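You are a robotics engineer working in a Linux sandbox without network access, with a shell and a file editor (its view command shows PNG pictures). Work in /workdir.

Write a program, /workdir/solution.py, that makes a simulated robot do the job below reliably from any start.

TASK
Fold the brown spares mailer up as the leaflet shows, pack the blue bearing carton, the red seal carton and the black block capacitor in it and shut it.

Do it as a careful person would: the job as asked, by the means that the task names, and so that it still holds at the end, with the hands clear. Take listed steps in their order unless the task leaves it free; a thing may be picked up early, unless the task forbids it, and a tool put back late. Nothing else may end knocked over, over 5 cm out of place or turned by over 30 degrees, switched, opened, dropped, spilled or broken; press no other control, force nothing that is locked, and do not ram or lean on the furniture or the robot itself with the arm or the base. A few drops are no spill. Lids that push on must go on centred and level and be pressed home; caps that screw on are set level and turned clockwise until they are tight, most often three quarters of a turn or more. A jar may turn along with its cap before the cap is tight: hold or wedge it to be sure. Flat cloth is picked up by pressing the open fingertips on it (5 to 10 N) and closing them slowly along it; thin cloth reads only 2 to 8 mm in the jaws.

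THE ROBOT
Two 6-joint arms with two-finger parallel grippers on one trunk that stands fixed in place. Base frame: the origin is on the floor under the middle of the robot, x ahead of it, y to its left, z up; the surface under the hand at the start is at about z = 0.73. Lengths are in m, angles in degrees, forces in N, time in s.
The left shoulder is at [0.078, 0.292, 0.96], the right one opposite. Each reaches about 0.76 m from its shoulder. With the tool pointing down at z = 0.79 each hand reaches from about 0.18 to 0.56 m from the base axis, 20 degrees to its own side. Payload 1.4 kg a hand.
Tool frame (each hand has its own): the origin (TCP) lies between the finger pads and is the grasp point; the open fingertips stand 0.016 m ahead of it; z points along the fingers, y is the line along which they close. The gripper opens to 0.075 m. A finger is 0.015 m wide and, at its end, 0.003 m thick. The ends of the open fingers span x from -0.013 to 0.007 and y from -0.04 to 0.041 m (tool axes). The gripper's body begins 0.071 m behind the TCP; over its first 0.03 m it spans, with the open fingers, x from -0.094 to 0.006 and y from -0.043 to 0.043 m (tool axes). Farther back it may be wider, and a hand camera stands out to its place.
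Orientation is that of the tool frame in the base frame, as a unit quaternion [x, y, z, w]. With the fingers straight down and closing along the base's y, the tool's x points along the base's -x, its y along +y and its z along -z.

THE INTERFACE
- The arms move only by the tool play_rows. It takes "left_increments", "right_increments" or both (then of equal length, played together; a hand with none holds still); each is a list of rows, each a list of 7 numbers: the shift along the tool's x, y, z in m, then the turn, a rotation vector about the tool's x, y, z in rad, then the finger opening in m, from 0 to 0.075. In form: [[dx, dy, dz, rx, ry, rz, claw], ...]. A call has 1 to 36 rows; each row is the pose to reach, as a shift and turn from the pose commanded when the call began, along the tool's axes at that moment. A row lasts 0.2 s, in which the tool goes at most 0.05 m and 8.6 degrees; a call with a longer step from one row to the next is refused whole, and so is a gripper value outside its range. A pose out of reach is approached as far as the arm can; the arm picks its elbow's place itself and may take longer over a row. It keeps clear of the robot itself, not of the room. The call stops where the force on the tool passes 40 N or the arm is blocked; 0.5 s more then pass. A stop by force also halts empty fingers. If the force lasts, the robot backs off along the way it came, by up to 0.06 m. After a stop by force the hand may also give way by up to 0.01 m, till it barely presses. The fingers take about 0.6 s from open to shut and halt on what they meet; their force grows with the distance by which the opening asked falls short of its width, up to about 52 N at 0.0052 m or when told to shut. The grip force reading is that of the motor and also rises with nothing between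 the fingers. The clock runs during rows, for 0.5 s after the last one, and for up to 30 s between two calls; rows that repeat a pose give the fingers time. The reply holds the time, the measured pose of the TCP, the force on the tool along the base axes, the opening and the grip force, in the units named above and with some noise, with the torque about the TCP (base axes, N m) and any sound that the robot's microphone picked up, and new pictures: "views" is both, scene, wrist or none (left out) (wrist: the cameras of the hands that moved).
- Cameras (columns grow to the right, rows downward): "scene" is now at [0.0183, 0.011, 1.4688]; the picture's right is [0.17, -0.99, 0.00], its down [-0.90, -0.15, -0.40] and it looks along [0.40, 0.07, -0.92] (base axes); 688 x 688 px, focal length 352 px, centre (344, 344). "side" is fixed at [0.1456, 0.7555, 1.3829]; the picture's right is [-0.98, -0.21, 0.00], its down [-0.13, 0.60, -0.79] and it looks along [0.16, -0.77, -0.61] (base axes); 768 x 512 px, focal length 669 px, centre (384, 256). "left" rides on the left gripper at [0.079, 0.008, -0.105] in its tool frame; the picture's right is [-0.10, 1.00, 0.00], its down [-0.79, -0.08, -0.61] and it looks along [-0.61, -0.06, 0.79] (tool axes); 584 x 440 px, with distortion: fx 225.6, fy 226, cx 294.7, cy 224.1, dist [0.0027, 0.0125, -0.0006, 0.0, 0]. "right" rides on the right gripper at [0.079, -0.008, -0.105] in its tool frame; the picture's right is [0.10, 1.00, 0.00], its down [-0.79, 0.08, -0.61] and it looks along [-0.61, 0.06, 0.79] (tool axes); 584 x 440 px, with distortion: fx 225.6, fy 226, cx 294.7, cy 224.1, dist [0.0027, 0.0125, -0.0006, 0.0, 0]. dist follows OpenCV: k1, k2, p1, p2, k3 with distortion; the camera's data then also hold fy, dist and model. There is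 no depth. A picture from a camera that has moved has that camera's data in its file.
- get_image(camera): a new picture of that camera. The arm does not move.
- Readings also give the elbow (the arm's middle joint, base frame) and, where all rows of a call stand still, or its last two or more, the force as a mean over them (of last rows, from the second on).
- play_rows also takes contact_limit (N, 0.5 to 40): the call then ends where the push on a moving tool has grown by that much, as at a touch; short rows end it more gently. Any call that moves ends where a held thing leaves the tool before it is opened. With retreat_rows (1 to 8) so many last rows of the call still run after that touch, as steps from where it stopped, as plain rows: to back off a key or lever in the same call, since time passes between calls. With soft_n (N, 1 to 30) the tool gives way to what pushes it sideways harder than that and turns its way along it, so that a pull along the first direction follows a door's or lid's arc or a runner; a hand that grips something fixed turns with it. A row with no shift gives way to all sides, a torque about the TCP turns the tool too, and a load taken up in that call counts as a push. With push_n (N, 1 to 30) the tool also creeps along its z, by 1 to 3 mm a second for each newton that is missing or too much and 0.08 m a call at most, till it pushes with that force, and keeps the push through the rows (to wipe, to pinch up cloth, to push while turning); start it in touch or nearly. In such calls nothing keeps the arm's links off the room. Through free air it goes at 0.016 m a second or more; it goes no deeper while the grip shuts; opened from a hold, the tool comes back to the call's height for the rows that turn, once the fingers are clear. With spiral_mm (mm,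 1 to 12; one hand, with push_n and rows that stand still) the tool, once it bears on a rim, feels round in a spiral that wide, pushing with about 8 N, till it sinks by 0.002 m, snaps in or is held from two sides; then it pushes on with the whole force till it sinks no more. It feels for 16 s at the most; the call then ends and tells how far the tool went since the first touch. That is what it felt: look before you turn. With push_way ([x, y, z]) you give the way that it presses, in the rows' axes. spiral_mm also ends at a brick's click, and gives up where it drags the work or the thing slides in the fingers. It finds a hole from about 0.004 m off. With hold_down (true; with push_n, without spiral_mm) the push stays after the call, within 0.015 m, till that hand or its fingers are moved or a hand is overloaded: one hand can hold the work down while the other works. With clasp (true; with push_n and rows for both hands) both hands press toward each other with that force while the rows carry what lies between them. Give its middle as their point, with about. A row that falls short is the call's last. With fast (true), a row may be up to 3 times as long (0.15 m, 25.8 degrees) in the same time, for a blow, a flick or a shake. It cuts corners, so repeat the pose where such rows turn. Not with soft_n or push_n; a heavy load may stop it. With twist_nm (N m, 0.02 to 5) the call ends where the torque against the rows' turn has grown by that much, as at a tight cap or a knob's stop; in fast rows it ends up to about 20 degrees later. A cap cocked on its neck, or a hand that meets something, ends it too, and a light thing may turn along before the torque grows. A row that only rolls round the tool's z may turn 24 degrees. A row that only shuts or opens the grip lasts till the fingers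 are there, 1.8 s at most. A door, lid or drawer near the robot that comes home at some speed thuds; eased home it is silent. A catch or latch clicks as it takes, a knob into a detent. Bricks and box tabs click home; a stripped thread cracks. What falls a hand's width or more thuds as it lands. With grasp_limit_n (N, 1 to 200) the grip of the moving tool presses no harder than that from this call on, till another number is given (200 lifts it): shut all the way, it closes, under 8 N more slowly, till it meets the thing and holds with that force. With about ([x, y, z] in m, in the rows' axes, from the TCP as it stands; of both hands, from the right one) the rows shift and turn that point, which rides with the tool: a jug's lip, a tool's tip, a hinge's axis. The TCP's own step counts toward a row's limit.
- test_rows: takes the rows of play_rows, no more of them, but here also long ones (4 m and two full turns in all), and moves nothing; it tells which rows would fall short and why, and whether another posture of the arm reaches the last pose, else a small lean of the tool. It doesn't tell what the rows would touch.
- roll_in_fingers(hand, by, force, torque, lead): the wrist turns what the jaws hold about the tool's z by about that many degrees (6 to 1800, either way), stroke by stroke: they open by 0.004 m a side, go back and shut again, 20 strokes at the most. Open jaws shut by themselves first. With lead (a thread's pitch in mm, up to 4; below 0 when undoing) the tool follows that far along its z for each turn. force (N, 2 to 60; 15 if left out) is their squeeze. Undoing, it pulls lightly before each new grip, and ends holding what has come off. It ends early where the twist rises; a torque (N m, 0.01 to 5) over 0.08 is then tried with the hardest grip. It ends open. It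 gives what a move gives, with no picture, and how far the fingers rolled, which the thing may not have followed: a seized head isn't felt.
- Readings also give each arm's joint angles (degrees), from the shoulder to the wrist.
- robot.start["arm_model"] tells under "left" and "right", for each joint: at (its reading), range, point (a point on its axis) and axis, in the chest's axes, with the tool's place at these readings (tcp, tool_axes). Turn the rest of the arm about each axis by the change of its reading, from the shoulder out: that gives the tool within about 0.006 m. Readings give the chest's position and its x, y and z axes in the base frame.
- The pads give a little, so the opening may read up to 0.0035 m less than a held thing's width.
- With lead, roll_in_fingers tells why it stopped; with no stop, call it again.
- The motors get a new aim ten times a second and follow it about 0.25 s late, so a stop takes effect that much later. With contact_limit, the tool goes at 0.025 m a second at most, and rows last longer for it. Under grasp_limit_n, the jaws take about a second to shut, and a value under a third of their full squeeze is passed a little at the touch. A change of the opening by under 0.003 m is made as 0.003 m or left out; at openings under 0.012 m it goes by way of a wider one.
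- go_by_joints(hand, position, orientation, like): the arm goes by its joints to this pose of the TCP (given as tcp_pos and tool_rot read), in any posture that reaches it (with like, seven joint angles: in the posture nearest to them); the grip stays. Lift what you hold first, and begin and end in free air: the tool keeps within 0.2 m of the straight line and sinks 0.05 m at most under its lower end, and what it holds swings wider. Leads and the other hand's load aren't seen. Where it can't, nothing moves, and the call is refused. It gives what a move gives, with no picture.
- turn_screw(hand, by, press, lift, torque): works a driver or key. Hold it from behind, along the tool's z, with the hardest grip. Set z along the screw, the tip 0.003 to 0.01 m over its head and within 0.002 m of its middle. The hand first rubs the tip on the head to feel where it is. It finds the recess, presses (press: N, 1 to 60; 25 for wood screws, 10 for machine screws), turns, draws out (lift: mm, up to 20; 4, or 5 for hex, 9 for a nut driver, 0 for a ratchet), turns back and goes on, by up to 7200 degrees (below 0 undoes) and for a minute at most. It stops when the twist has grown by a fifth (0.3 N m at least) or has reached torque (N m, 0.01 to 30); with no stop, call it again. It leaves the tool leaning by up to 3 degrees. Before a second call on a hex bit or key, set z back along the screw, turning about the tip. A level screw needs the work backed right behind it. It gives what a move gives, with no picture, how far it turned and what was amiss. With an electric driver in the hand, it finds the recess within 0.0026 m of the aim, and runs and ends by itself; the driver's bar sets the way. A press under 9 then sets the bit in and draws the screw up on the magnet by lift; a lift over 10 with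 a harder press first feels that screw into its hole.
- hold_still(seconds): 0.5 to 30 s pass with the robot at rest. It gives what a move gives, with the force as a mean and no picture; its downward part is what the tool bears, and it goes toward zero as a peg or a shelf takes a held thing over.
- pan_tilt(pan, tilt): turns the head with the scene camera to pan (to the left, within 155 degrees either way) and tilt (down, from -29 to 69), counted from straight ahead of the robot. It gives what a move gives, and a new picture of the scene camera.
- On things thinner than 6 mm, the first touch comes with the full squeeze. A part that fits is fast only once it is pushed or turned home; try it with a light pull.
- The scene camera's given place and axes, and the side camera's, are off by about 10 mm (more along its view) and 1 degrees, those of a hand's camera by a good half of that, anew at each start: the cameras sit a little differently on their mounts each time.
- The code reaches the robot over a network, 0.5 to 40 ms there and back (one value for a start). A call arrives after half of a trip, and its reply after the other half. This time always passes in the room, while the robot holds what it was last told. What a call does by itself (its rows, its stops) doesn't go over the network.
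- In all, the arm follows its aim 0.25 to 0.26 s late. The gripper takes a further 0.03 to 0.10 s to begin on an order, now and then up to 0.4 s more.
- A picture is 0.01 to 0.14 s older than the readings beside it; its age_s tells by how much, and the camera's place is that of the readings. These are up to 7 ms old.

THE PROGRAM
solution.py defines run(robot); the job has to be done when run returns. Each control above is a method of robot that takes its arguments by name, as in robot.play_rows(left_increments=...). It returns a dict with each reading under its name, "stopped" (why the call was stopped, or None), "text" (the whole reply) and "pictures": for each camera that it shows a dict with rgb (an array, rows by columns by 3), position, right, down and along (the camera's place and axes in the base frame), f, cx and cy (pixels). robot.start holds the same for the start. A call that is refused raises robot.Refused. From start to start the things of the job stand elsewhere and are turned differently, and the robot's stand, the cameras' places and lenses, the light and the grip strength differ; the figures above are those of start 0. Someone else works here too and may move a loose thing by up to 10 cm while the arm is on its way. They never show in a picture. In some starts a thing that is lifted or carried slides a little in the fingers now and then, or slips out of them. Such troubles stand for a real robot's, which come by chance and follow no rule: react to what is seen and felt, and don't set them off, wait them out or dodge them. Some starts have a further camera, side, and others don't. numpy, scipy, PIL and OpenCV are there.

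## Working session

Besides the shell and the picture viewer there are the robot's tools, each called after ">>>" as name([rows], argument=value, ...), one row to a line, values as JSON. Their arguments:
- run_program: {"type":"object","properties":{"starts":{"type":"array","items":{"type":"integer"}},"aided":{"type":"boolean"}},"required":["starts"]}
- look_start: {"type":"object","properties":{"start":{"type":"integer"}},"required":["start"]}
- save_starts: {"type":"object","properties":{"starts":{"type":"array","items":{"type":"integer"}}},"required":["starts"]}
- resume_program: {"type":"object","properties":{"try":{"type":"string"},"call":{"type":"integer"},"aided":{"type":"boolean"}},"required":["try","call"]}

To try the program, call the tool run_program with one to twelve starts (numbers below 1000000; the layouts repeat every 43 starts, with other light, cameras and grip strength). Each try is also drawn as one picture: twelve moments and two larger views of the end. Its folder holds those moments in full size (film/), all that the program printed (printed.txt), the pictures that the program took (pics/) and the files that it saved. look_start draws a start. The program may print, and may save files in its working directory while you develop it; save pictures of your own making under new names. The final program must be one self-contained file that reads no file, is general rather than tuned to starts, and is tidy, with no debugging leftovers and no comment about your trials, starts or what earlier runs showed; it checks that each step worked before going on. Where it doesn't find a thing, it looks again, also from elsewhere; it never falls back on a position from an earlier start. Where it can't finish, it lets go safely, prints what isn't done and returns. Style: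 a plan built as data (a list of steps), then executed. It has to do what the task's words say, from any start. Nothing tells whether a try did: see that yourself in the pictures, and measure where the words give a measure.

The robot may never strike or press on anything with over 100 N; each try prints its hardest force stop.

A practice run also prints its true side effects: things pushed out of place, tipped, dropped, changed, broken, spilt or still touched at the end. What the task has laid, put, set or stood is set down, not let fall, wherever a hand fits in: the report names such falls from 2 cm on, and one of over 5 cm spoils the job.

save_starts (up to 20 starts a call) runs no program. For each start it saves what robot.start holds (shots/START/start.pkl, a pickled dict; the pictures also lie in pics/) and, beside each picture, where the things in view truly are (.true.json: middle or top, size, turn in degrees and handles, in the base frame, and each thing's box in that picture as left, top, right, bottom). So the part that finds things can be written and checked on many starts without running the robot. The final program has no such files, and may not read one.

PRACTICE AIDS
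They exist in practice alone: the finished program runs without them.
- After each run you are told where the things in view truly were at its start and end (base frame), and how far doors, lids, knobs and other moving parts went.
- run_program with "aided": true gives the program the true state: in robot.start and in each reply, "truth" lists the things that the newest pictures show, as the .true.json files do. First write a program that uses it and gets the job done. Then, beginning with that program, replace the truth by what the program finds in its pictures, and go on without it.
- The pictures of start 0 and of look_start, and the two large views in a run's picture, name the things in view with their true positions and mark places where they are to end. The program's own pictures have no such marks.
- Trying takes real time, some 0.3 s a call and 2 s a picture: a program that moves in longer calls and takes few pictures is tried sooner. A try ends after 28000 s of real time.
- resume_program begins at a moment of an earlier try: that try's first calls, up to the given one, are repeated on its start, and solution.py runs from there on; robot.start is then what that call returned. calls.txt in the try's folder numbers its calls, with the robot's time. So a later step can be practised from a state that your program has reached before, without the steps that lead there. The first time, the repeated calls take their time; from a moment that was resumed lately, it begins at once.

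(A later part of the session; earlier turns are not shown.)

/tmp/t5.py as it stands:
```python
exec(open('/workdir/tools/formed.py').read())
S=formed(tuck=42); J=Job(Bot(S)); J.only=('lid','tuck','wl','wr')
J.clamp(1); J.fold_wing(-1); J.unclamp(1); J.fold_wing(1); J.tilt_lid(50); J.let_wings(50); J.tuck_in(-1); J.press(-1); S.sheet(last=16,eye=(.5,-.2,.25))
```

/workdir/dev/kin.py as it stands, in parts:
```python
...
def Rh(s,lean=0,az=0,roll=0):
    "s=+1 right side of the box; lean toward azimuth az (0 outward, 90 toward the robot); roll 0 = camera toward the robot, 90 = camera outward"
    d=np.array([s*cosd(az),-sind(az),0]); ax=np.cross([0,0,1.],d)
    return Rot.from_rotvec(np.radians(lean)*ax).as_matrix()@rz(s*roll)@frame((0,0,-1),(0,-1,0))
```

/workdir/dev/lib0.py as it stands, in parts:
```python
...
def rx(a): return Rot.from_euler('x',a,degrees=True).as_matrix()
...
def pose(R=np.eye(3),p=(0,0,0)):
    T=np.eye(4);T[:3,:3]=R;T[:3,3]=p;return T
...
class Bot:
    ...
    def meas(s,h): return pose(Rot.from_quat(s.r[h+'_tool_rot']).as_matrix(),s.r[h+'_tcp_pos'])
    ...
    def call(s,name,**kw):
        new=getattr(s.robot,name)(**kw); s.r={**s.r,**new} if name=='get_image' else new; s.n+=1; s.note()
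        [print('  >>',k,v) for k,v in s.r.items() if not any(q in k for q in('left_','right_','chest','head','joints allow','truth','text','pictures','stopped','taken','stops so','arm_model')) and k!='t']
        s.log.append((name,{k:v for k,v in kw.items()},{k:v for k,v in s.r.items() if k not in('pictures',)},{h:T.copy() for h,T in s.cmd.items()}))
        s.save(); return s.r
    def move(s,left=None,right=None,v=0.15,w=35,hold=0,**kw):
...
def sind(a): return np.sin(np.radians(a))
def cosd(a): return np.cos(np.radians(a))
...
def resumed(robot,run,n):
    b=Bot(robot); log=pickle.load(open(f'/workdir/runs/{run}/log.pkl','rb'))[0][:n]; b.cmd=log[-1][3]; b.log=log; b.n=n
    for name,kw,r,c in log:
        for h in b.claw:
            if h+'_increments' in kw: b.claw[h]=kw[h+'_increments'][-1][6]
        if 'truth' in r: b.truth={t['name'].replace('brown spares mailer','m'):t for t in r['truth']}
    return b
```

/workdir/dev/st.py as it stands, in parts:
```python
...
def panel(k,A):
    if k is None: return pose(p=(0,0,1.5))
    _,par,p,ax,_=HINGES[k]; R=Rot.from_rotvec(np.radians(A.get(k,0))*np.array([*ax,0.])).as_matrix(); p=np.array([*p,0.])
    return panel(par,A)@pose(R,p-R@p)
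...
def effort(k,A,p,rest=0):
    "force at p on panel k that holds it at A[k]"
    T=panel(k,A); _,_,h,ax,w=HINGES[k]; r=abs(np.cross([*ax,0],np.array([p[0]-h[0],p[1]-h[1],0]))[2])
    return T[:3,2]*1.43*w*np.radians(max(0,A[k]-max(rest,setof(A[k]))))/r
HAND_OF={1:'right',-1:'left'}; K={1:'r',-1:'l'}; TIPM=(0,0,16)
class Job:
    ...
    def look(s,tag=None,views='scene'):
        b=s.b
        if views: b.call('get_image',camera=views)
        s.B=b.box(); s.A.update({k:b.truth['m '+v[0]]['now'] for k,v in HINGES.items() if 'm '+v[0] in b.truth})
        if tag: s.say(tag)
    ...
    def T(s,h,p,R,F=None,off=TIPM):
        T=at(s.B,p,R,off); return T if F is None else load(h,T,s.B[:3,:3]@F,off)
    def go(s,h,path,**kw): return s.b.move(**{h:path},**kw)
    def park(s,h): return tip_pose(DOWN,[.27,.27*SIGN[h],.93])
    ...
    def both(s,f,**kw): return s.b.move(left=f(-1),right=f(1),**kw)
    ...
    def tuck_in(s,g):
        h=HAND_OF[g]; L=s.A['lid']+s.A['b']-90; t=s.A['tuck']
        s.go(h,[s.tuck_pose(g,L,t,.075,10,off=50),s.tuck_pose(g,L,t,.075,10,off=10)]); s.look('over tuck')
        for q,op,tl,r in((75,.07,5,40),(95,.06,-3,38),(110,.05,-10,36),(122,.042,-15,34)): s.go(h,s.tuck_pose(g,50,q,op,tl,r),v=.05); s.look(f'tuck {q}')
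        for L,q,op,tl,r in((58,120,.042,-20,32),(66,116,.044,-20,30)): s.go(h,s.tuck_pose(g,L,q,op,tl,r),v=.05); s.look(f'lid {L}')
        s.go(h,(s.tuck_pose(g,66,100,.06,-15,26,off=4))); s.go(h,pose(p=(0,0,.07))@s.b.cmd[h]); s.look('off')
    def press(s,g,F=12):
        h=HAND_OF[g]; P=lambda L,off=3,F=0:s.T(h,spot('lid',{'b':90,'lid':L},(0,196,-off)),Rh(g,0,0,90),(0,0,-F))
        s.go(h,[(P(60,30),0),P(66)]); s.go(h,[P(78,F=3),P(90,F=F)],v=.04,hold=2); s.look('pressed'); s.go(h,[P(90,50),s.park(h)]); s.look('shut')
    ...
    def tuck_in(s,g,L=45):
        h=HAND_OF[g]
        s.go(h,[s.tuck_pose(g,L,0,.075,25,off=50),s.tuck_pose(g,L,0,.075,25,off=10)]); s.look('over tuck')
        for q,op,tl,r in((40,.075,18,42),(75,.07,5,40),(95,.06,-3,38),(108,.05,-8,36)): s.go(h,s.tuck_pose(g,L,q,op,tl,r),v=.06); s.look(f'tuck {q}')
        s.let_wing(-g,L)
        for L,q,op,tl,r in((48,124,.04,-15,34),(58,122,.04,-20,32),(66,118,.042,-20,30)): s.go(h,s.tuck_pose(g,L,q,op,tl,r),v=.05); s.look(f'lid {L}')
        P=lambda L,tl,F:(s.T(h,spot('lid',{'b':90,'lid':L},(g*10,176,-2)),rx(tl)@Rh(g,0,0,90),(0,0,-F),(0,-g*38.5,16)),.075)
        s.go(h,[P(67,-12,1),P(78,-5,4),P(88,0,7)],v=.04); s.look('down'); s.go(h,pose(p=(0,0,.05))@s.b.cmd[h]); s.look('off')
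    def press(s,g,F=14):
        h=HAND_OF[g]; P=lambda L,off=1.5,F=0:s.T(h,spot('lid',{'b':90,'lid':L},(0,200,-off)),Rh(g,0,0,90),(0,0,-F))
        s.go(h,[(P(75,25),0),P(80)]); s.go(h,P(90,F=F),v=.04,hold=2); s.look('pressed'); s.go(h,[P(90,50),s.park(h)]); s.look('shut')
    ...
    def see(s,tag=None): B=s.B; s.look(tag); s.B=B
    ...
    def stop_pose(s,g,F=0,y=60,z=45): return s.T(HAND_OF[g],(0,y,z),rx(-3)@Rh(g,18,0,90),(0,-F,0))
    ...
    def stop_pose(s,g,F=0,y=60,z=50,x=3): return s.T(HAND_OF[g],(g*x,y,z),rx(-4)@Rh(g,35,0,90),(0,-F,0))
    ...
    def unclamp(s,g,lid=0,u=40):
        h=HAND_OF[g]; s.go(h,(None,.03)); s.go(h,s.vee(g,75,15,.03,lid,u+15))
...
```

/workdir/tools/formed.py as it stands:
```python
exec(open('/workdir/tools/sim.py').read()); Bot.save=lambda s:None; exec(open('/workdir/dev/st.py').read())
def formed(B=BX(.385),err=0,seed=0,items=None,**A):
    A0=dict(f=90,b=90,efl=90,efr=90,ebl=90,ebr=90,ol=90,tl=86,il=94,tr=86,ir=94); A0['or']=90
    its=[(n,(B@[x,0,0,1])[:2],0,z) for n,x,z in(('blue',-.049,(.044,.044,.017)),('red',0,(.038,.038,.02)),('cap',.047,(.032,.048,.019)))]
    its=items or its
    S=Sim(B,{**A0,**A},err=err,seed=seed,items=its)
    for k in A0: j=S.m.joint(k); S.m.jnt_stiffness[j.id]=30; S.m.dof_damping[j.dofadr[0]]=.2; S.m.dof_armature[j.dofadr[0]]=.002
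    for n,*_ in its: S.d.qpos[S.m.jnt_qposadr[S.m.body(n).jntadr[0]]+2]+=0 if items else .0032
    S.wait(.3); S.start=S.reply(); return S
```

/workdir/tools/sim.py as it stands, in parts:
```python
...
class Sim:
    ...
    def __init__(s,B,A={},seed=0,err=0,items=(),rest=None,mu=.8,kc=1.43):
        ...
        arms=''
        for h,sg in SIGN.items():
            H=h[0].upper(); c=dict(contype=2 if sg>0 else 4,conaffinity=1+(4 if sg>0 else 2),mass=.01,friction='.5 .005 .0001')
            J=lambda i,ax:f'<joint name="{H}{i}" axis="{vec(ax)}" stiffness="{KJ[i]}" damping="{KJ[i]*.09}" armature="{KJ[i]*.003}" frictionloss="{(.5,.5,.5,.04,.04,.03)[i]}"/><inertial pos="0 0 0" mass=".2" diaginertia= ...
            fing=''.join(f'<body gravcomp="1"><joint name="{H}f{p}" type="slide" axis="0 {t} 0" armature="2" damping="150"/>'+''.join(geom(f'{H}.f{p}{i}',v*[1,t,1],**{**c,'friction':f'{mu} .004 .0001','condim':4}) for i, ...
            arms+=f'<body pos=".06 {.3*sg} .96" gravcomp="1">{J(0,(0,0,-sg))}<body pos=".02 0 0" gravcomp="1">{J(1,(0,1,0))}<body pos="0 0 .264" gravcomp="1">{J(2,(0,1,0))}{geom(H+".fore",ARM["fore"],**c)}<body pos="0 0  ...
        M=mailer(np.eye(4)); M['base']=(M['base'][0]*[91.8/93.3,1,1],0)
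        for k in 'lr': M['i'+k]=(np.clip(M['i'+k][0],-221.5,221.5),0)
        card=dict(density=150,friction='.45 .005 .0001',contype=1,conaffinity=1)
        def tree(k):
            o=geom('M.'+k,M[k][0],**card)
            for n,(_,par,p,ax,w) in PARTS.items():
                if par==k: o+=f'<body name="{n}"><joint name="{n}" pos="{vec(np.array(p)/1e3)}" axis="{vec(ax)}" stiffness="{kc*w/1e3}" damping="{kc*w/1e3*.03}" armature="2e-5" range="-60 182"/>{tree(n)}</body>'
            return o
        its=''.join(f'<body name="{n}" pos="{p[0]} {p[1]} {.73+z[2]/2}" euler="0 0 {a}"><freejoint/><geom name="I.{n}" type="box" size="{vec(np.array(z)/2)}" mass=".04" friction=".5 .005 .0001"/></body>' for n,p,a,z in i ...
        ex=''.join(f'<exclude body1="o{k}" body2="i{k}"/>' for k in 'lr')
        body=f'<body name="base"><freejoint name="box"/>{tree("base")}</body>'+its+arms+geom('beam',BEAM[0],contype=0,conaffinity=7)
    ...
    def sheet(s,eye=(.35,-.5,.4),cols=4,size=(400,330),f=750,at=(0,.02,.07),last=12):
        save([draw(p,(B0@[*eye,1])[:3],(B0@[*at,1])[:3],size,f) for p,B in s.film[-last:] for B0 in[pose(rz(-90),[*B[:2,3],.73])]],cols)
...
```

```bash
cd /workdir; cat >> dev/st.py <<'E'
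    def vee(s,g,d,f,op,lid=0,u=44,phi=70,F=0):
        "front finger's pad d outward of the wing's hinge and f before the lid"
        P=panel('lid',{'b':90,'lid':lid}); F=(0,0,-F) if np.isscalar(F) else F
        return (s.T(HAND_OF[g],(P@[g*(82.2+d),114.5+u,f,1])[:3],rx(max(lid,3))@Rh(g,phi,0,90),F,(0,g*op*500,16)),op)
    def fold_wing(s,g,L=0,phi=76):
        h=HAND_OF[g]; k='w'+K[g]
        def Q(q,r,op,u): return s.vee(g,r*cosd(q)+2*sind(q),r*sind(q)-3*cosd(q)*(1+cosd(q))*.5-1.5*cosd(q),op,L,u,phi,effort(k,{'b':90,'lid':L,k:q},(g*(82.2+r),170)))
        s.go(h,[s.vee(g,80,-24,.05,L,56,phi),s.vee(g,42,-20,.05,L,56,phi)]); s.see('behind wing')
        s.go(h,[Q(*a) for a in((10,42,.052,56),(30,42,.052,56),(50,42,.052,56),(70,41,.052,55),(90,40,.05,54))],v=.06); s.see('90')
        s.go(h,[Q(*a) for a in((110,38,.043,52),(130,36,.034,50),(150,34,.022,48))],v=.06); s.see('150')
        s.go(h,[s.vee(g,-32,4,.006,L,48,phi),s.vee(g,-31,3,0.,L,48,phi,F=3)],v=.03,hold=2); print(s.b.r[h+'_opening']); s.see('squeezed')
    def tilt_lid(s,top=50):
        s.both(lambda g:[s.vee(g,-31,3,0.,a,48,76,F=4) for a in np.linspace(0,top,5)[1:]],v=.06); s.see('lid forward')
    def let_wings(s,L=45):
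        s.both(lambda g:[s.vee(g,-29,20,.026,L,48,76),s.vee(g,-12,28,.035,L-4,50,76),s.vee(g,10,28,.04,L-8,54,76),s.vee(g,60,22,.04,L-8,60,76)],v=.06); s.both(lambda g:s.park(HAND_OF[g])); s.look('wings free')
E
sed -i 's/; J.tuck_in(-1); J.press(-1)//; s/last=16/last=12/' /tmp/t5.py; python3 /tmp/t5.py 2>&1 | sed -E 's/[LR]\.f[pm][0-3]\|(lid|wl|wr):[0-9]+ ?//g' | cut -c1-300
```

```text
5 clamped lid=4 tuck=42 | 0.388 0.002 0.731 -90 0 | l[-248 -108  220][-1  1  0] r[ 56  49 106][ 0 -1  7] 
7 behind wing lid=4 tuck=42 | 0.388 0.002 0.731 -90 0 | l[-122   94  121][1 0 1] r[ 56  49 106][-1  0  5] 
9 90 lid=4 tuck=42 wl=94 | 0.388 0.002 0.731 -90 0 | l[-83  36 120][-2  2  2] r[ 56  49 106][ 2 -1  6] 
11 150 lid=4 tuck=42 wl=152 | 0.392 0.002 0.731 -90 0 | l[-52  42 117][-4 -4  3] r[ 57  48 106][3 3 5] 
0.0026
13 squeezed lid=5 tuck=42 wl=180 | 0.391 0.001 0.731 -90 0 | l[-51  47 116][-4  1  6] r[ 57  48 106][ 4 -1  6] 
17 behind wing lid=4 tuck=42 wl=180 | 0.386 -0.001 0.731 -90 0 | l[-51  48 116][-2  1  5] r[123  96 121][ 0 -1  0] R.plate|wr:2
19 90 lid=4 tuck=42 wl=180 wr=92 | 0.384 -0.001 0.731 -91 0 | l[-52  48 116][-3  0  4] r[ 83  39 119][2 0 0] 
21 150 lid=7 tuck=42 wl=180 wr=153 | 0.387 -0.0 0.733 -90 3 | l[-52  51 116][-2  2  3] r[ 54  46 116][ 5 -3  3] 
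0.0026
23 squeezed lid=4 tuck=42 wl=180 wr=180 | 0.388 0.0 0.731 -90 0 | l[-52  48 116][-3  1  6] r[ 52  48 116][ 6 -1  6] 
25 lid forward lid=55 tuck=42 wl=180 wr=180 | 0.384 0.0 0.733 -90 3 | l[-52  15  96][-7  0  6] r[52 15 96][ 6 -1  5] 
28 wings free lid=26 tuck=42 wl=94 wr=94 | 0.392 0.002 0.731 -89 0 | l[-269 -117  200][-1  0  0] r[ 269 -127  200][ 1  0 -1] 
```

```bash
cd /workdir; cat > dev/e26.py <<'E'
def run(robot):
    b=resumed(robot,'049_start29',246); b.strict=True; J=Job(b); J.only=('lid','tuck','wl','wr')
    def need(c):
        if not c: raise SystemExit('check')
    try:
        J.fold_wing(-1); need(b.r['left_opening']>.001); J.unclamp(1); J.fold_wing(1); need(b.r['right_opening']>.001); J.tilt_lid(50); J.let_wings(50); J.tuck_in(-1); J.press(-1); b.call('hold_still',seconds=5); J.look('later')
    except SystemExit as e: print(e); J.look('abort')
E
cat dev/lib0.py dev/kin.py dev/st.py dev/e26.py > solution.py
```

```text
(no output)
```

>>> resume_program(try="049_start29", call=246, aided=true)

```text
start 29: the program ran to its end; ended at 464 s after 23 calls; force stops 0; side effects: none; picture: runs/050_start29/film.png
truly, at the start (base frame, m): brown spares mailer middle [0.42, -0.002, 0.731], turned -89.0 degrees; blue bearing carton middle [0.528, 0.243, 0.738], turned 72.0 degrees; brown spares mailer inside top [0.424, -0.002, 0.733], turned -89.0 degrees; red seal carton middle [0.53, 0.33, 0.74], turned -118.0 degrees; black block capacitor middle [0.648, -0.285, 0.739], turned 131.0 degrees; brown spares mailer right front ear middle [0.341, -0.116, 0.731], turned to -0.0 degrees (shut 90.0, open 0.0); brown spares mailer right wall top middle [0.424, -0.161, 0.731], turned to -0.0 degrees (shut 90.0, open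 0.0); brown spares mailer right outer wall middle [0.423, -0.127, 0.731], turned to -0.0 degrees (shut 90.0, open 0.0); brown spares mailer right inner wall middle [0.425, -0.195, 0.731], turned to -0.0 degrees (shut 90.0, open 0.0); brown spares mailer right back ear middle [0.504, -0.112, 0.731], turned to 0.0 degrees (shut 90.0, open 0.0); brown spares mailer front wall middle [0.337, -0.004, 0.731], turned to 0.0 degrees (shut 90.0, open 0.0); brown spares mailer back wall middle [0.503, 0.001, 0.731], turned to -0.0 degrees (shut 90.0, open 0.0); brown spares mailer right lid wing middle [0.587, -0.102, 0.731], turned to 0.0 degrees (shut 90.0, open 0.0); large former block middle [0.42, 0.49, 0.736], turned -8.0 degrees; brown spares mailer left front ear middle [0.335, 0.109, 0.731], turned to -0.0 degrees (shut 90.0, open 0.0); brown spares mailer lid middle [0.584, 0.003, 0.731], turned to -0.0 degrees (shut 90.0, open 0.0)
truly, at the end (base frame, m): brown spares mailer middle [0.383, -0.001, 0.731], turned -97.0 degrees; blue bearing carton middle [0.528, 0.243, 0.738], turned 72.0 degrees; brown spares mailer inside top [0.386, -0.001, 0.733], turned -97.0 degrees; red seal carton middle [0.53, 0.33, 0.74], turned -118.0 degrees; black block capacitor middle [0.648, -0.285, 0.739], turned 131.0 degrees; brown spares mailer right lid wing middle [0.381, -0.08, 0.83], turned to 98.5 degrees (shut 90.0, open 0.0); brown spares mailer right wall top middle [0.371, -0.09, 0.795], turned to 78.3 degrees (shut 90.0, open 0.0); brown spares mailer left wall top middle [0.394, 0.089, 0.795], turned to 80.4 degrees (shut 90.0, open 0.0); brown spares mailer left lid wing middle [0.401, 0.074, 0.83], turned to 103.2 degrees (shut 90.0, open 0.0); brown spares mailer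 right outer wall middle [0.371, -0.093, 0.763], turned to 89.7 degrees (shut 90.0, open 0.0); brown spares mailer right inner wall middle [0.371, -0.086, 0.765], turned to 100.9 degrees (shut 90.0, open 0.0); brown spares mailer left outer wall middle [0.394, 0.092, 0.763], turned to 89.6 degrees (shut 90.0, open 0.0); brown spares mailer left inner wall middle [0.394, 0.085, 0.765], turned to 98.9 degrees (shut 90.0, open 0.0); brown spares mailer lid middle [0.412, -0.004, 0.84], turned to 23.4 degrees (shut 90.0, open 0.0); brown spares mailer tuck flap middle [0.366, 0.002, 0.897], turned to 40.0 degrees (shut 90.0, open 0.0); brown spares mailer back wall middle [0.433, -0.007, 0.763], turned to 91.2 degrees (shut 90.0, open 0.0)
truly, parts that move: brown spares mailer right front ear turns from 90 (shut) to 0 (open) degrees: -0 at the start, -0 to -0 on the way, -0 at the end; brown spares mailer right wall top turns from 90 (shut) to 0 (open) degrees: -0 at the start, -0 to 78.3 on the way, 78.3 at the end; brown spares mailer right outer wall turns from 90 (shut) to 0 (open) degrees: -0 at the start, -0 to 89.7 on the way, 89.7 at the end; brown spares mailer right inner wall turns from 90 (shut) to 0 (open) degrees: -0 at the start, -0 to 100.9 on the way, 100.9 at the end; brown spares mailer right back ear turns from 90 (shut) to 0 (open) degrees: 0 at the start, 0 to 0 on the way, 0 at the end; brown spares mailer front wall turns from 90 (shut) to 0 (open) degrees: 0 at the start, 0 to 89.4 on the way, 89.4 at the end; brown spares mailer back wall turns from 90 (shut) to 0 (open) degrees: -0 at the start, -0 to 91.2 on the way, 91.2 at the end; brown spares mailer right lid wing turns from 90 (shut) to 0 (open) degrees: 0 at the start, -0.4 to 172 on the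 way, 98.5 at the end
249 behind wing tuck=40 | 0.388 0.009 0.731 -94.0 0 | l[-124   96  119][-1  1  0] r[ 64  47 105][0 0 3] 
251 90 tuck=40 wl=89 | 0.386 0.009 0.732 -93.0 0 | l[-83  41 119][-3  1 -1] r[ 65  47 105][0 0 3] 
253 150 tuck=40 wl=162 | 0.389 0.009 0.732 -95.0 0 | l[-55  49 115][-1 -2  1] r[ 64  48 105][-1  2  4] 
0.0059
255 squeezed lid=3 tuck=40 wl=172 | 0.391 0.007 0.732 -94.0 0 | l[-54  46 114][-3 -1  5] r[ 63  46 105][2 1 2] 
259 behind wing lid=4 tuck=40 wl=172 | 0.393 0.006 0.731 -93.0 0 | l[-53  44 113][-1  0  4] r[122  89 123][1 1 0] 
261 90 lid=4 tuck=40 wl=172 wr=96 | 0.392 0.005 0.732 -93.0 0 | l[-54  45 114][-2 -1  5] r[ 82  33 120][ 3  0 -1] 
263 150 lid=5 tuck=40 wl=172 wr=164 | 0.395 0.004 0.731 -92.0 0 | l[-54  43 113][-1 -1  4] r[ 51  43 116][ 1 -2  2] 
0.0083
265 squeezed lid=4 tuck=40 wl=172 wr=172 | 0.396 0.005 0.731 -91.0 0 | l[-53  44 113][-2  0  5] r[ 51  40 115][ 5 -1  4] 
267 lid forward lid=51 tuck=40 wl=172 wr=172 | 0.393 0.007 0.731 -92.0 0 | l[-54   9  90][-1 -1  3] r[50  7 95][0 1 4] 
  >> left hand out of reach, approached as far as the arm can row 10 (row 10: joint 6 at its end (1 is at the shoulder); short by 0.005 m and 0.0 degrees)
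STOP None [('left hand out of reach, approached as far as the arm can', 'row 10 (row 10: joint 6 at its end (1 is at the shoulder); short by 0.005 m and 0.0 degrees)')]
stopped
  >> left hand out of reach, approached as far as the arm can row 10 (row 10: joint 6 at its end (1 is at the shoulder); short by 0.005 m and 0.0 degrees)
269 abort lid=23 tuck=40 wl=103 wr=98 | 0.383 -0.001 0.731 -97.0 0 | l[-148    6  105][ 0 -1  0] r[130  21 108][-1  0 -1]
```

```bash
cd /workdir; cat > dev/e27.py <<'E'
def run(robot):
    b=resumed(robot,'050_start29',269); b.strict=True; J=Job(b); J.only=('lid','tuck','wl','wr')
    for h in b.cmd: b.cmd[h]=b.meas(h)
    try:
        J.both(lambda g:J.park(HAND_OF[g])); J.look('parked'); J.tuck_in(-1); J.press(-1); b.call('hold_still',seconds=5); J.look('later')
    except SystemExit as e: print(e); J.look('abort')
E
cat dev/lib0.py dev/kin.py dev/st.py dev/e27.py > solution.py
```

```text
(no output)
```

>>> resume_program(try="050_start29", call=269, aided=true)

```text
start 29: the program ran to its end; ended at 498 s after 22 calls; force stops 0; side effects: none; picture: runs/051_start29/film.png
truly, at the start (base frame, m): brown spares mailer middle [0.42, -0.002, 0.731], turned -89.0 degrees; blue bearing carton middle [0.528, 0.243, 0.738], turned 72.0 degrees; brown spares mailer inside top [0.424, -0.002, 0.733], turned -89.0 degrees; red seal carton middle [0.53, 0.33, 0.74], turned -118.0 degrees; black block capacitor middle [0.648, -0.285, 0.739], turned 131.0 degrees; brown spares mailer right front ear middle [0.341, -0.116, 0.731], turned to -0.0 degrees (shut 90.0, open 0.0); brown spares mailer right wall top middle [0.424, -0.161, 0.731], turned to -0.0 degrees (shut 90.0, open 0.0); brown spares mailer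 right outer wall middle [0.423, -0.127, 0.731], turned to -0.0 degrees (shut 90.0, open 0.0); brown spares mailer right inner wall middle [0.425, -0.195, 0.731], turned to -0.0 degrees (shut 90.0, open 0.0); brown spares mailer right back ear middle [0.504, -0.112, 0.731], turned to 0.0 degrees (shut 90.0, open 0.0); brown spares mailer front wall middle [0.337, -0.004, 0.731], turned to 0.0 degrees (shut 90.0, open 0.0); brown spares mailer back wall middle [0.503, 0.001, 0.731], turned to -0.0 degrees (shut 90.0, open 0.0); brown spares mailer right lid wing middle [0.587, -0.102, 0.731], turned to 0.0 degrees (shut 90.0, open 0.0); large former block middle [0.42, 0.49, 0.736], turned -8.0 degrees; brown spares mailer left front ear middle [0.335, 0.109, 0.731], turned to -0.0 degrees (shut 90.0, open 0.0); brown spares mailer lid middle [0.584, 0.003, 0.731], turned to -0.0 degrees (shut 90.0, open 0.0)
truly, at the end (base frame, m): brown spares mailer middle [0.46, -0.022, 0.731], turned -96.0 degrees; blue bearing carton middle [0.528, 0.243, 0.738], turned 72.0 degrees; brown spares mailer inside top [0.464, -0.023, 0.733], turned -96.0 degrees; red seal carton middle [0.53, 0.33, 0.74], turned -118.0 degrees; black block capacitor middle [0.648, -0.285, 0.739], turned 131.0 degrees; brown spares mailer right lid wing middle [0.462, -0.102, 0.83], turned to 98.2 degrees (shut 90.0, open 0.0); brown spares mailer right wall top middle [0.452, -0.112, 0.795], turned to 78.4 degrees (shut 90.0, open 0.0); brown spares mailer right outer wall middle [0.451, -0.115, 0.763], turned to 89.7 degrees (shut 90.0, open 0.0); brown spares mailer right inner wall middle [0.452, -0.108, 0.765], turned to 100.9 degrees (shut 90.0, open 0.0); brown spares mailer tuck flap middle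 [0.441, -0.021, 0.887], turned to 60.8 degrees (shut 90.0, open 0.0); brown spares mailer left lid wing middle [0.477, 0.053, 0.83], turned to 103.0 degrees (shut 90.0, open 0.0); brown spares mailer left wall top middle [0.469, 0.067, 0.795], turned to 80.4 degrees (shut 90.0, open 0.0); brown spares mailer left outer wall middle [0.469, 0.071, 0.763], turned to 89.6 degrees (shut 90.0, open 0.0); brown spares mailer left inner wall middle [0.469, 0.064, 0.765], turned to 98.9 degrees (shut 90.0, open 0.0); large former block middle [0.42, 0.49, 0.736], turned -8.0 degrees; brown spares mailer front wall middle [0.409, -0.017, 0.763], turned to 89.5 degrees (shut 90.0, open 0.0)
truly, parts that move: brown spares mailer right front ear turns from 90 (shut) to 0 (open) degrees: -0 at the start, -0 to -0 on the way, -0 at the end; brown spares mailer right wall top turns from 90 (shut) to 0 (open) degrees: -0 at the start, -0 to 78.4 on the way, 78.4 at the end; brown spares mailer right outer wall turns from 90 (shut) to 0 (open) degrees: -0 at the start, -0 to 89.7 on the way, 89.7 at the end; brown spares mailer right inner wall turns from 90 (shut) to 0 (open) degrees: -0 at the start, -0 to 100.9 on the way, 100.9 at the end; brown spares mailer right back ear turns from 90 (shut) to 0 (open) degrees: 0 at the start, 0 to 0 on the way, 0 at the end; brown spares mailer front wall turns from 90 (shut) to 0 (open) degrees: 0 at the start, 0 to 89.5 on the way, 89.5 at the end; brown spares mailer back wall turns from 90 (shut) to 0 (open) degrees: -0 at the start, -0 to 91.2 on the way, 90.6 at the end; brown spares mailer right lid wing turns from 90 (shut) to 0 (open) degrees: 0 at the start, -0.4 to 172 on the way, 98.2 at the end
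272 parked lid=23 tuck=40 wl=103 wr=98 | 0.383 -0.001 0.731 -97.0 0 | l[-255 -145  199][0 0 0] r[282 -79 199][ 0  0 -1] 
274 over tuck lid=23 tuck=40 wl=103 wr=98 | 0.383 -0.001 0.731 -97.0 0 | l[ -2 -14 188][-1 -2  0] r[131  75 111][-1  1  0] 
276 lid low lid=48 tuck=53 wl=103 wr=98 | 0.383 -0.001 0.731 -97.0 0 | l[ -2 -58 125][-1  0  1] r[131  75 111][0 0 0] 
278 stop lid=48 tuck=53 wl=103 wr=98 | 0.383 -0.001 0.731 -97.0 0 | l[ -2 -58 125][0 1 2] r[ 3 60 51][-1  0  0] 
280 tuck pushed lid=45 tuck=115 wl=103 wr=98 | 0.389 -0.002 0.733 -99.0 1 | l[  0 -29 107][-1 -7  6] r[ 2 53 51][1 7 3] 
282 tuck low lid=58 tuck=115 wl=103 wr=98 | 0.391 -0.002 0.731 -99.0 0 | l[  1 -39  81][-2 -7  4] r[ 2 51 51][1 6 1] 
284 tuck free lid=27 tuck=62 wl=103 wr=98 | 0.39 0.0 0.731 -100.0 0 | l[-35 -82 142][ 0  0 -1] r[288 -72 199][0 1 0] 
287 pressed lid=30 tuck=71 wl=103 wr=98 | 0.438 -0.023 0.731 -93.0 0 | l[-20 -82  60][ 1 -1  2] r[ 257 -156  199][ 0  0 -1] 
289 shut lid=30 tuck=61 wl=103 wr=98 | 0.46 -0.022 0.731 -96.0 0 | l[-271 -219  201][ 0 -1  0] r[ 268 -164  199][0 0 0] 
291 later lid=30 tuck=61 wl=103 wr=98 | 0.46 -0.022 0.731 -96.0 0 | l[-271 -219  201][1 0 1] r[ 268 -164  199][0 1 0]
```

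```bash
cd /workdir; cat > dev/e28.py <<'E'
def run(robot):
    b=resumed(robot,'051_start29',282); b.strict=True; J=Job(b); J.only=('lid','tuck','wl','wr'); g=-1; h='left'; o='right'
    try:
        J.go(h,pose(p=(0,0,-.013))@b.cmd[h],v=.04); J.see('lower'); R=rx(22)@Rh(g,36,0,90); s=J
        s.b.move(**{h:[s.T(h,(0,-54,72),R),s.T(h,(0,-75,80),R),s.T(h,(g*40,-75,140),R)],o:[s.stop_pose(-g),s.stop_pose(-g,0,72),s.stop_pose(-g,0,75,110,130),s.park(o)]}); s.look('tuck free')
        if J.A['lid']<55: raise SystemExit('out')
        J.press(-1); b.call('hold_still',seconds=10); J.look('later')
    except SystemExit as e: print(e); J.look('abort')
E
cat dev/lib0.py dev/kin.py dev/st.py dev/e28.py > solution.py
```

```text
(no output)
```

>>> resume_program(try="051_start29", call=282, aided=true)

```text
start 29: the program ran to its end; ended at 486 s after 6 calls; force stops 0; side effects: none; picture: runs/052_start29/film.png
truly, at the start (base frame, m): brown spares mailer middle [0.42, -0.002, 0.731], turned -89.0 degrees; blue bearing carton middle [0.528, 0.243, 0.738], turned 72.0 degrees; brown spares mailer inside top [0.424, -0.002, 0.733], turned -89.0 degrees; red seal carton middle [0.53, 0.33, 0.74], turned -118.0 degrees; black block capacitor middle [0.648, -0.285, 0.739], turned 131.0 degrees; brown spares mailer right front ear middle [0.341, -0.116, 0.731], turned to -0.0 degrees (shut 90.0, open 0.0); brown spares mailer right wall top middle [0.424, -0.161, 0.731], turned to -0.0 degrees (shut 90.0, open 0.0); brown spares mailer right outer wall middle [0.423, -0.127, 0.731], turned to -0.0 degrees (shut 90.0, open 0.0); brown spares mailer right inner wall middle [0.425, -0.195, 0.731], turned to -0.0 degrees (shut 90.0, open 0.0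); brown spares mailer right back ear middle [0.504, -0.112, 0.731], turned to 0.0 degrees (shut 90.0, open 0.0); brown spares mailer front wall middle [0.337, -0.004, 0.731], turned to 0.0 degrees (shut 90.0, open 0.0); brown spares mailer back wall middle [0.503, 0.001, 0.731], turned to -0.0 degrees (shut 90.0, open 0.0); brown spares mailer right lid wing middle [0.587, -0.102, 0.731], turned to 0.0 degrees (shut 90.0, open 0.0); large former block middle [0.42, 0.49, 0.736], turned -8.0 degrees; brown spares mailer left front ear middle [0.335, 0.109, 0.731], turned to -0.0 degrees (shut 90.0, open 0.0); brown spares mailer lid middle [0.584, 0.003, 0.731], turned to -0.0 degrees (shut 90.0, open 0.0)
truly, at the end (base frame, m): brown spares mailer middle [0.394, -0.002, 0.731], turned -101.0 degrees; blue bearing carton middle [0.528, 0.243, 0.738], turned 72.0 degrees; brown spares mailer inside top [0.398, -0.003, 0.733], turned -101.0 degrees; red seal carton middle [0.53, 0.33, 0.74], turned -118.0 degrees; black block capacitor middle [0.648, -0.285, 0.739], turned 131.0 degrees; brown spares mailer tuck flap middle [0.363, 0.004, 0.874], turned to 64.5 degrees (shut 90.0, open 0.0); brown spares mailer left lid wing middle [0.413, 0.073, 0.824], turned to 103.1 degrees (shut 90.0, open 0.0); brown spares mailer lid middle [0.417, -0.006, 0.836], turned to 31.8 degrees (shut 90.0, open 0.0); brown spares mailer left wall top middle [0.411, 0.087, 0.795], turned to 80.4 degrees (shut 90.0, open 0.0); brown spares mailer front wall middle [0.343, 0.008, 0.763], turned to 89.5 degrees (shut 90.0, open 0.0); brown spares mailer left inner wall middle [0.41, 0.083, 0.765], turned to 98.9 degrees (shut 90.0, open 0.0); brown spares mailer left outer wall middle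 [0.412, 0.09, 0.763], turned to 89.6 degrees (shut 90.0, open 0.0); brown spares mailer right lid wing middle [0.383, -0.08, 0.824], turned to 98.3 degrees (shut 90.0, open 0.0); brown spares mailer right wall top middle [0.377, -0.09, 0.795], turned to 78.4 degrees (shut 90.0, open 0.0); brown spares mailer back wall middle [0.444, -0.011, 0.763], turned to 91.2 degrees (shut 90.0, open 0.0); brown spares mailer right inner wall middle [0.378, -0.087, 0.765], turned to 100.9 degrees (shut 90.0, open 0.0)
truly, parts that move: brown spares mailer right front ear turns from 90 (shut) to 0 (open) degrees: -0 at the start, -0 to -0 on the way, -0 at the end; brown spares mailer right wall top turns from 90 (shut) to 0 (open) degrees: -0 at the start, -0 to 78.4 on the way, 78.4 at the end; brown spares mailer right outer wall turns from 90 (shut) to 0 (open) degrees: -0 at the start, -0 to 89.7 on the way, 89.7 at the end; brown spares mailer right inner wall turns from 90 (shut) to 0 (open) degrees: -0 at the start, -0 to 100.9 on the way, 100.9 at the end; brown spares mailer right back ear turns from 90 (shut) to 0 (open) degrees: 0 at the start, 0 to 0 on the way, 0 at the end; brown spares mailer front wall turns from 90 (shut) to 0 (open) degrees: 0 at the start, 0 to 89.5 on the way, 89.5 at the end; brown spares mailer back wall turns from 90 (shut) to 0 (open) degrees: -0 at the start, -0 to 91.2 on the way, 91.2 at the end; brown spares mailer right lid wing turns from 90 (shut) to 0 (open) degrees: 0 at the start, 0 to 98.5 on the way, 98.3 at the end
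285 lower lid=66 tuck=115 wl=103 wr=98 | 0.391 -0.002 0.731 -99.0 0 | l[  1 -40  69][-1 -7  4] r[ 2 52 51][2 6 0] 
287 tuck free lid=32 tuck=64 wl=103 wr=98 | 0.394 -0.002 0.731 -101.0 0 | l[-38 -79 140][0 0 0] r[288 -70 199][ 0 -1 -1] 
out
288 abort lid=32 tuck=64 wl=103 wr=98 | 0.394 -0.002 0.731 -101.0 0 | l[-38 -79 140][0 0 0] r[288 -70 199][ 0 -1 -1]
```

```bash
cd /workdir; cat > dev/e29.py <<'E'
def run(robot):
    b=resumed(robot,'052_start29',285); b.strict=True; J=Job(b); J.only=('lid','tuck','wl','wr'); g=-1; h='left'; o='right'
    try:
        R=rx(22)@Rh(g,36,0,90); s=J
        s.b.move(**{h:[s.T(h,(0,-46,66),R,(0,2,-4))],o:[s.stop_pose(-g,2)]},v=.02); s.see('eased')
        s.b.move(**{h:[s.T(h,(0,-54,66),R,(0,0,-2))],o:[s.stop_pose(-g,0,62)]},v=.02); s.see('off')
        b.call('hold_still',seconds=2); s.see('2s')
        s.go(o,[s.stop_pose(-g,0,72,100),s.T(o,(10,0,110),Rh(1,40,0,90)),s.T(o,(10,0,88),Rh(1,40,0,90))]); s.see('on lid')
        if J.A['lid']<55: raise SystemExit('out')
        s.go(h,[s.T(h,(0,-75,80),R),s.T(h,(g*40,-75,140),R),s.park(h)]); s.see('left away')
        s.go(o,s.T(o,(10,-20,66),Rh(1,40,0,90),(0,0,-15)),v=.03,hold=3); s.see('pressed')
        s.go(o,[s.T(o,(10,-20,130),Rh(1,40,0,90)),s.park(o)]); s.look('free')
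        b.call('hold_still',seconds=10); J.look('later')
    except SystemExit as e: print(e); J.look('abort')
E
cat dev/lib0.py dev/kin.py dev/st.py dev/e29.py > solution.py
```

```text
(no output)
```

>>> resume_program(try="052_start29", call=285, aided=true)

```text
start 29: the program ran to its end; ended at 489 s after 10 calls; force stops 0; side effects: pk mailer front is still touched; pk mailer lid is still touched; pk mailer flap is still touched; picture: runs/053_start29/film.png
truly, at the start (base frame, m): brown spares mailer middle [0.42, -0.002, 0.731], turned -89.0 degrees; blue bearing carton middle [0.528, 0.243, 0.738], turned 72.0 degrees; brown spares mailer inside top [0.424, -0.002, 0.733], turned -89.0 degrees; red seal carton middle [0.53, 0.33, 0.74], turned -118.0 degrees; black block capacitor middle [0.648, -0.285, 0.739], turned 131.0 degrees; brown spares mailer right front ear middle [0.341, -0.116, 0.731], turned to -0.0 degrees (shut 90.0, open 0.0); brown spares mailer right wall top middle [0.424, -0.161, 0.731], turned to -0.0 degrees (shut 90.0, open 0.0); brown spares mailer right outer wall middle [0.423, -0.127, 0.731], turned to -0.0 degrees (shut 90.0, open 0.0); brown spares mailer right inner wall middle [0.425, -0.195, 0.731], turned to -0.0 degrees (shut 90.0, open 0.0); brown spares mailer right back ear middle [0.504, -0.112, 0.731], turned to 0.0 degrees (shut 90.0, open 0.0); brown spares mailer front wall middle [0.337, -0.004, 0.731], turned to 0.0 degrees (shut 90.0, open 0.0); brown spares mailer back wall middle [0.503, 0.001, 0.731], turned to -0.0 degrees (shut 90.0, open 0.0); brown spares mailer right lid wing middle [0.587, -0.102, 0.731], turned to 0.0 degrees (shut 90.0, open 0.0); large former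 block middle [0.42, 0.49, 0.736], turned -8.0 degrees; brown spares mailer left front ear middle [0.335, 0.109, 0.731], turned to -0.0 degrees (shut 90.0, open 0.0); brown spares mailer lid middle [0.584, 0.003, 0.731], turned to -0.0 degrees (shut 90.0, open 0.0)
truly, at the end (base frame, m): brown spares mailer middle [0.386, 0.003, 0.731], turned -110.0 degrees; blue bearing carton middle [0.528, 0.243, 0.738], turned 72.0 degrees; red seal carton middle [0.53, 0.33, 0.74], turned -118.0 degrees; black block capacitor middle [0.648, -0.285, 0.739], turned 131.0 degrees; brown spares mailer lid middle [0.407, -0.004, 0.836], turned to 32.9 degrees (shut 90.0, open 0.0); brown spares mailer front wall middle [0.337, 0.021, 0.763], turned to 89.6 degrees (shut 90.0, open 0.0); brown spares mailer tuck flap middle [0.355, 0.014, 0.872], turned to 67.4 degrees (shut 90.0, open 0.0); brown spares mailer right lid wing middle [0.363, -0.072, 0.823], turned to 98.3 degrees (shut 90.0, open 0.0); brown spares mailer back wall middle [0.434, -0.014, 0.763], turned to 90.9 degrees (shut 90.0, open 0.0); brown spares mailer right wall top middle [0.355, -0.082, 0.795], turned to 78.4 degrees (shut 90.0, open 0.0); brown spares mailer left lid wing middle [0.416, 0.074, 0.823], turned to 103.1 degrees (shut 90.0, open 0.0); brown spares mailer right inner wall middle [0.357, -0.078, 0.765], turned to 100.8 degrees (shut 90.0, open 0.0); brown spares mailer right back ear middle [0.382, -0.091, 0.761], turned to 89.5 degrees (shut 90.0, open 0.0); brown spares mailer left wall top middle [0.417, 0.088, 0.795], turned to 80.4 degrees (shut 90.0, open 0.0); brown spares mailer right outer wall middle [0.354, -0.085, 0.763], turned to 89.7 degrees (shut 90.0, open 0.0); brown spares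 mailer left inner wall middle [0.415, 0.084, 0.765], turned to 98.9 degrees (shut 90.0, open 0.0)
truly, parts that move: brown spares mailer right front ear turns from 90 (shut) to 0 (open) degrees: -0 at the start, -0 to -0 on the way, -0 at the end; brown spares mailer right wall top turns from 90 (shut) to 0 (open) degrees: -0 at the start, -0 to 78.4 on the way, 78.4 at the end; brown spares mailer right outer wall turns from 90 (shut) to 0 (open) degrees: -0 at the start, -0 to 89.7 on the way, 89.7 at the end; brown spares mailer right inner wall turns from 90 (shut) to 0 (open) degrees: -0 at the start, -0 to 100.9 on the way, 100.8 at the end; brown spares mailer right back ear turns from 90 (shut) to 0 (open) degrees: 0 at the start, 0 to 89.5 on the way, 89.5 at the end; brown spares mailer front wall turns from 90 (shut) to 0 (open) degrees: 0 at the start, 0 to 89.6 on the way, 89.6 at the end; brown spares mailer back wall turns from 90 (shut) to 0 (open) degrees: -0 at the start, -0 to 91.2 on the way, 90.9 at the end; brown spares mailer right lid wing turns from 90 (shut) to 0 (open) degrees: 0 at the start, 0 to 98.3 on the way, 98.3 at the end
288 eased lid=38 tuck=94 wl=103 wr=98 | 0.394 0.001 0.731 -105.0 0 | l[  2 -49  63][ 0 -1  1] r[ 2 53 50][0 0 0] 
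290 off lid=33 tuck=66 wl=103 wr=98 | 0.396 0.001 0.731 -107.0 0 | l[  8 -60  64][ 0 -1  0] r[-2 57 52][ 0 -1  0] 
292 2s lid=33 tuck=66 wl=103 wr=98 | 0.396 0.001 0.731 -107.0 0 | l[  8 -60  64][ 1  0 -1] r[-2 57 52][0 1 0] 
294 on lid lid=33 tuck=67 wl=103 wr=98 | 0.386 0.003 0.731 -110.0 0 | l[  9 -52  62][-1 -2  0] r[  1  27 101][1 5 6] 
out
295 abort lid=33 tuck=67 wl=103 wr=98 | 0.386 0.003 0.731 -110.0 0 | l[  9 -52  62][-1 -2  0] r[  1  27 101][1 5 6]
```

```bash
cd /workdir; cat >> dev/st.py <<'E'
    def clamp(s,g,lid=0,u=26,deep=20,phi=72):
        h=HAND_OF[g]; s.go(h,[s.vee(g,90,20,.04,lid,u+30,phi),s.vee(g,-deep,20,.04,lid,u,phi)]); s.go(h,(None,0.),grasp_limit_n=200); s.go(h,s.vee(g,-deep,1.5,0.,lid,u,phi,F=4)); s.see('clamped')
    def fold_tuck(s,g,L=0,phi=76,wait=0):
        h=HAND_OF[g]
        def Q(q,r,op,d=-34,k=1):
            off=1.5+7*sind(q)+7*max(0,cosd(q)); return s.vee(g,d,r*sind(q)-off*cosd(q),op,L,99.5+r*cosd(q)+off*sind(q),phi,k*effort('tuck',{'b':90,'lid':L,'tuck':q},(0,214+r)))
        s.go(h,[s.vee(g,80,-24,.055,L,140,phi),s.vee(g,-34,-24,.055,L,140,phi)]); s.see('behind tuck')
        s.go(h,[Q(*a) for a in((10,41,.055),(30,41,.055),(50,41,.055),(70,41,.055),(90,41,.055))],v=.06); s.see('90')
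        s.go(h,[Q(*a) for a in((110,40,.05),(130,39,.042),(150,38,.028))],v=.06); s.see('150')
        s.go(h,[s.vee(g,-34,6,.009,L,62,phi),s.vee(g,-34,5,0.,L,62,phi)],v=.03,hold=2); print(s.b.r[h+'_opening']); s.see('squeezed')
        if wait: s.b.call('hold_still',seconds=wait)
        s.go(h,[Q(150,38,.03,k=0),Q(125,40,.048,k=0),Q(100,44,.06,k=0),Q(85,48,.06,k=0),Q(85,48,.06,70,0)],v=.08); s.see('tuck rest')
    def fold_wing(s,g,L=0,phi=78):
        h=HAND_OF[g]; k='w'+K[g]
        def Q(q,r,op,u): return s.vee(g,r*cosd(q)+2*sind(q),r*sind(q)-3*cosd(q)*(1+cosd(q))*.5-1.5*cosd(q),op,L,u,phi,effort(k,{'b':90,'lid':L,k:q},(g*(82.2+r),170)))
        s.go(h,[s.vee(g,80,-24,.05,L,56,phi),s.vee(g,42,-20,.05,L,56,phi)]); s.see('behind wing')
        s.go(h,[Q(*a) for a in((10,42,.052,56),(30,42,.052,56),(50,42,.052,56),(70,41,.052,55),(90,40,.05,53))],v=.06); s.see('90')
        s.go(h,[Q(*a) for a in((110,38,.043,50),(130,35,.034,47),(150,32,.022,45))],v=.06); s.see('150')
        s.go(h,[s.vee(g,-29,5,.008,L,45,phi),s.vee(g,-28,4,0.,L,45,phi,F=3)],v=.03,hold=2); print(s.b.r[h+'_opening']); s.see('squeezed')
    def tilt_lid(s,top=40):
        s.both(lambda g:[s.vee(g,-28,4,0.,a,45,76,F=4) for a in np.linspace(0,top,5)[1:]],v=.06); s.see('lid forward')
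    def let_wings(s,L=40):
        s.both(lambda g:[s.vee(g,-28,4,0.,L*.5,45,76),s.vee(g,-26,20,.026,L*.5,45,76),s.vee(g,-10,30,.04,L*.5,48,76),s.vee(g,12,30,.045,L*.5,52,76),s.vee(g,60,26,.045,L*.5,60,76)],v=.06); s.both(lambda g:s.park(HAND_OF[g])); s.look('wings free')
E
sed -i "s/friction='.45 .005 .0001',contype=1/friction='.28 .005 .0001',contype=1/" tools/sim.py
cat > /tmp/t5.py <<'E'
exec(open('/workdir/tools/formed.py').read())
S=formed(); J=Job(Bot(S)); J.only=('lid','tuck','wl','wr')
J.clamp(1); J.fold_tuck(-1); J.fold_wing(-1); J.unclamp(1); J.fold_wing(1); J.tilt_lid(); J.let_wings(); S.sheet(last=16,eye=(.5,-.2,.25))
E
python3 /tmp/t5.py 2>&1 | sed -E 's/[LR]\.f[pm][0-3]\|(lid|wl|wr):[0-9]+ ?//g' | cut -c1-300
```

```text
5 clamped lid=4 | 0.388 0.002 0.731 -90 0 | l[-248 -108  220][-1  1  0] r[64 49 92][ 0 -1  7] 
7 behind tuck lid=4 | 0.388 0.002 0.731 -90 0 | l[-46 100 206][1 0 1] r[64 49 92][0 0 5] 
9 90 lid=5 tuck=83 | 0.386 0.002 0.731 -89 0 | l[-46  39 174][-1  1  6] r[64 49 92][-1 -2  5] L.fm0|tuck:5 L.fm1|tuck:2 
11 150 lid=9 tuck=145 | 0.39 0.003 0.734 -92 4 | l[-46  43 142][-1 -5  8] r[64 54 92][0 4 3] L.fm0|tuck:8 
0.0026
13 squeezed lid=5 tuck=180 | 0.391 0.002 0.731 -90 0 | l[-45  46 138][-3  1  7] r[65 49 92][ 0 -1  7] L.fm0|tuck:11 L.fm1|tuck:8 L.fp0|tuck:7 L.fp1|tuck:6 
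15 tuck rest lid=4 tuck=94 | 0.391 0.002 0.731 -90 0 | l[-150   28  179][ 0 -1  0] r[65 49 92][1 1 5] L.fm0|tuck:8 L.fm1|tuck:5 L.fp0|tuck:1 L.fp1|tuck:1 
17 behind wing lid=4 tuck=94 | 0.391 0.002 0.731 -90 0 | l[-123   91  121][0 1 0] r[65 49 92][0 0 5] 
19 90 lid=4 tuck=94 wl=92 | 0.389 0.001 0.731 -90 0 | l[-84  34 118][-4  0 -1] r[64 50 92][2 1 6] 
21 150 lid=4 tuck=94 wl=149 | 0.393 0.002 0.731 -92 0 | l[-55  40 114][-4 -3  1] r[64 50 91][2 2 6] 
0.0025
23 squeezed lid=5 tuck=94 wl=180 | 0.391 0.001 0.731 -90 0 | l[-54  47 114][-4  1  5] r[65 49 91][ 1 -1  6] 
27 behind wing lid=4 tuck=94 wl=180 | 0.385 -0.001 0.731 -91 0 | l[-55  47 114][0 0 6] r[122  99 121][0 0 0] 
29 90 lid=4 tuck=94 wl=180 wr=92 | 0.384 -0.0 0.731 -91 0 | l[-54  48 114][-1  1  6] r[ 84  39 120][4 1 0] 
31 150 lid=8 tuck=94 wl=180 wr=150 | 0.388 0.0 0.733 -90 3 | l[-54  50 114][-2  3  4] r[ 55  45 115][ 4 -5  4] 
0.0024
33 squeezed lid=5 tuck=94 wl=180 wr=180 | 0.389 0.001 0.731 -90 0 | l[-54  47 114][-3  0  6] r[ 55  48 114][1 2 6] 
35 lid forward lid=46 tuck=94 wl=180 wr=180 | 0.382 0.001 0.735 -90 4 | l[-54  24 101][-6 -1  6] r[ 55  23 101][ 6 -2  6] 
38 wings free lid=21 tuck=94 wl=94 wr=94 | 0.393 0.002 0.731 -89 0 | l[-269 -118  200][-2  0  0] r[ 269 -128  200][ 0 -1  0] 
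```

```bash
cd /workdir; cat > dev/e30.py <<'E'
def run(robot):
    b=resumed(robot,'044_start29',223); b.strict=True; J=Job(b); J.only=('lid','tuck','wl','wr')
    def need(c):
        if not c: raise SystemExit('check')
    try:
        J.clamp(1); J.fold_tuck(-1,wait=20); J.fold_wing(-1); need(b.r['left_opening']>.001); J.unclamp(1); J.fold_wing(1); need(b.r['right_opening']>.001); J.tilt_lid(); J.let_wings(); b.call('hold_still',seconds=10); J.look('later')
    except SystemExit as e: print(e); J.look('abort')
E
cat dev/lib0.py dev/kin.py dev/st.py dev/e30.py > solution.py
```

```text
(no output)
```

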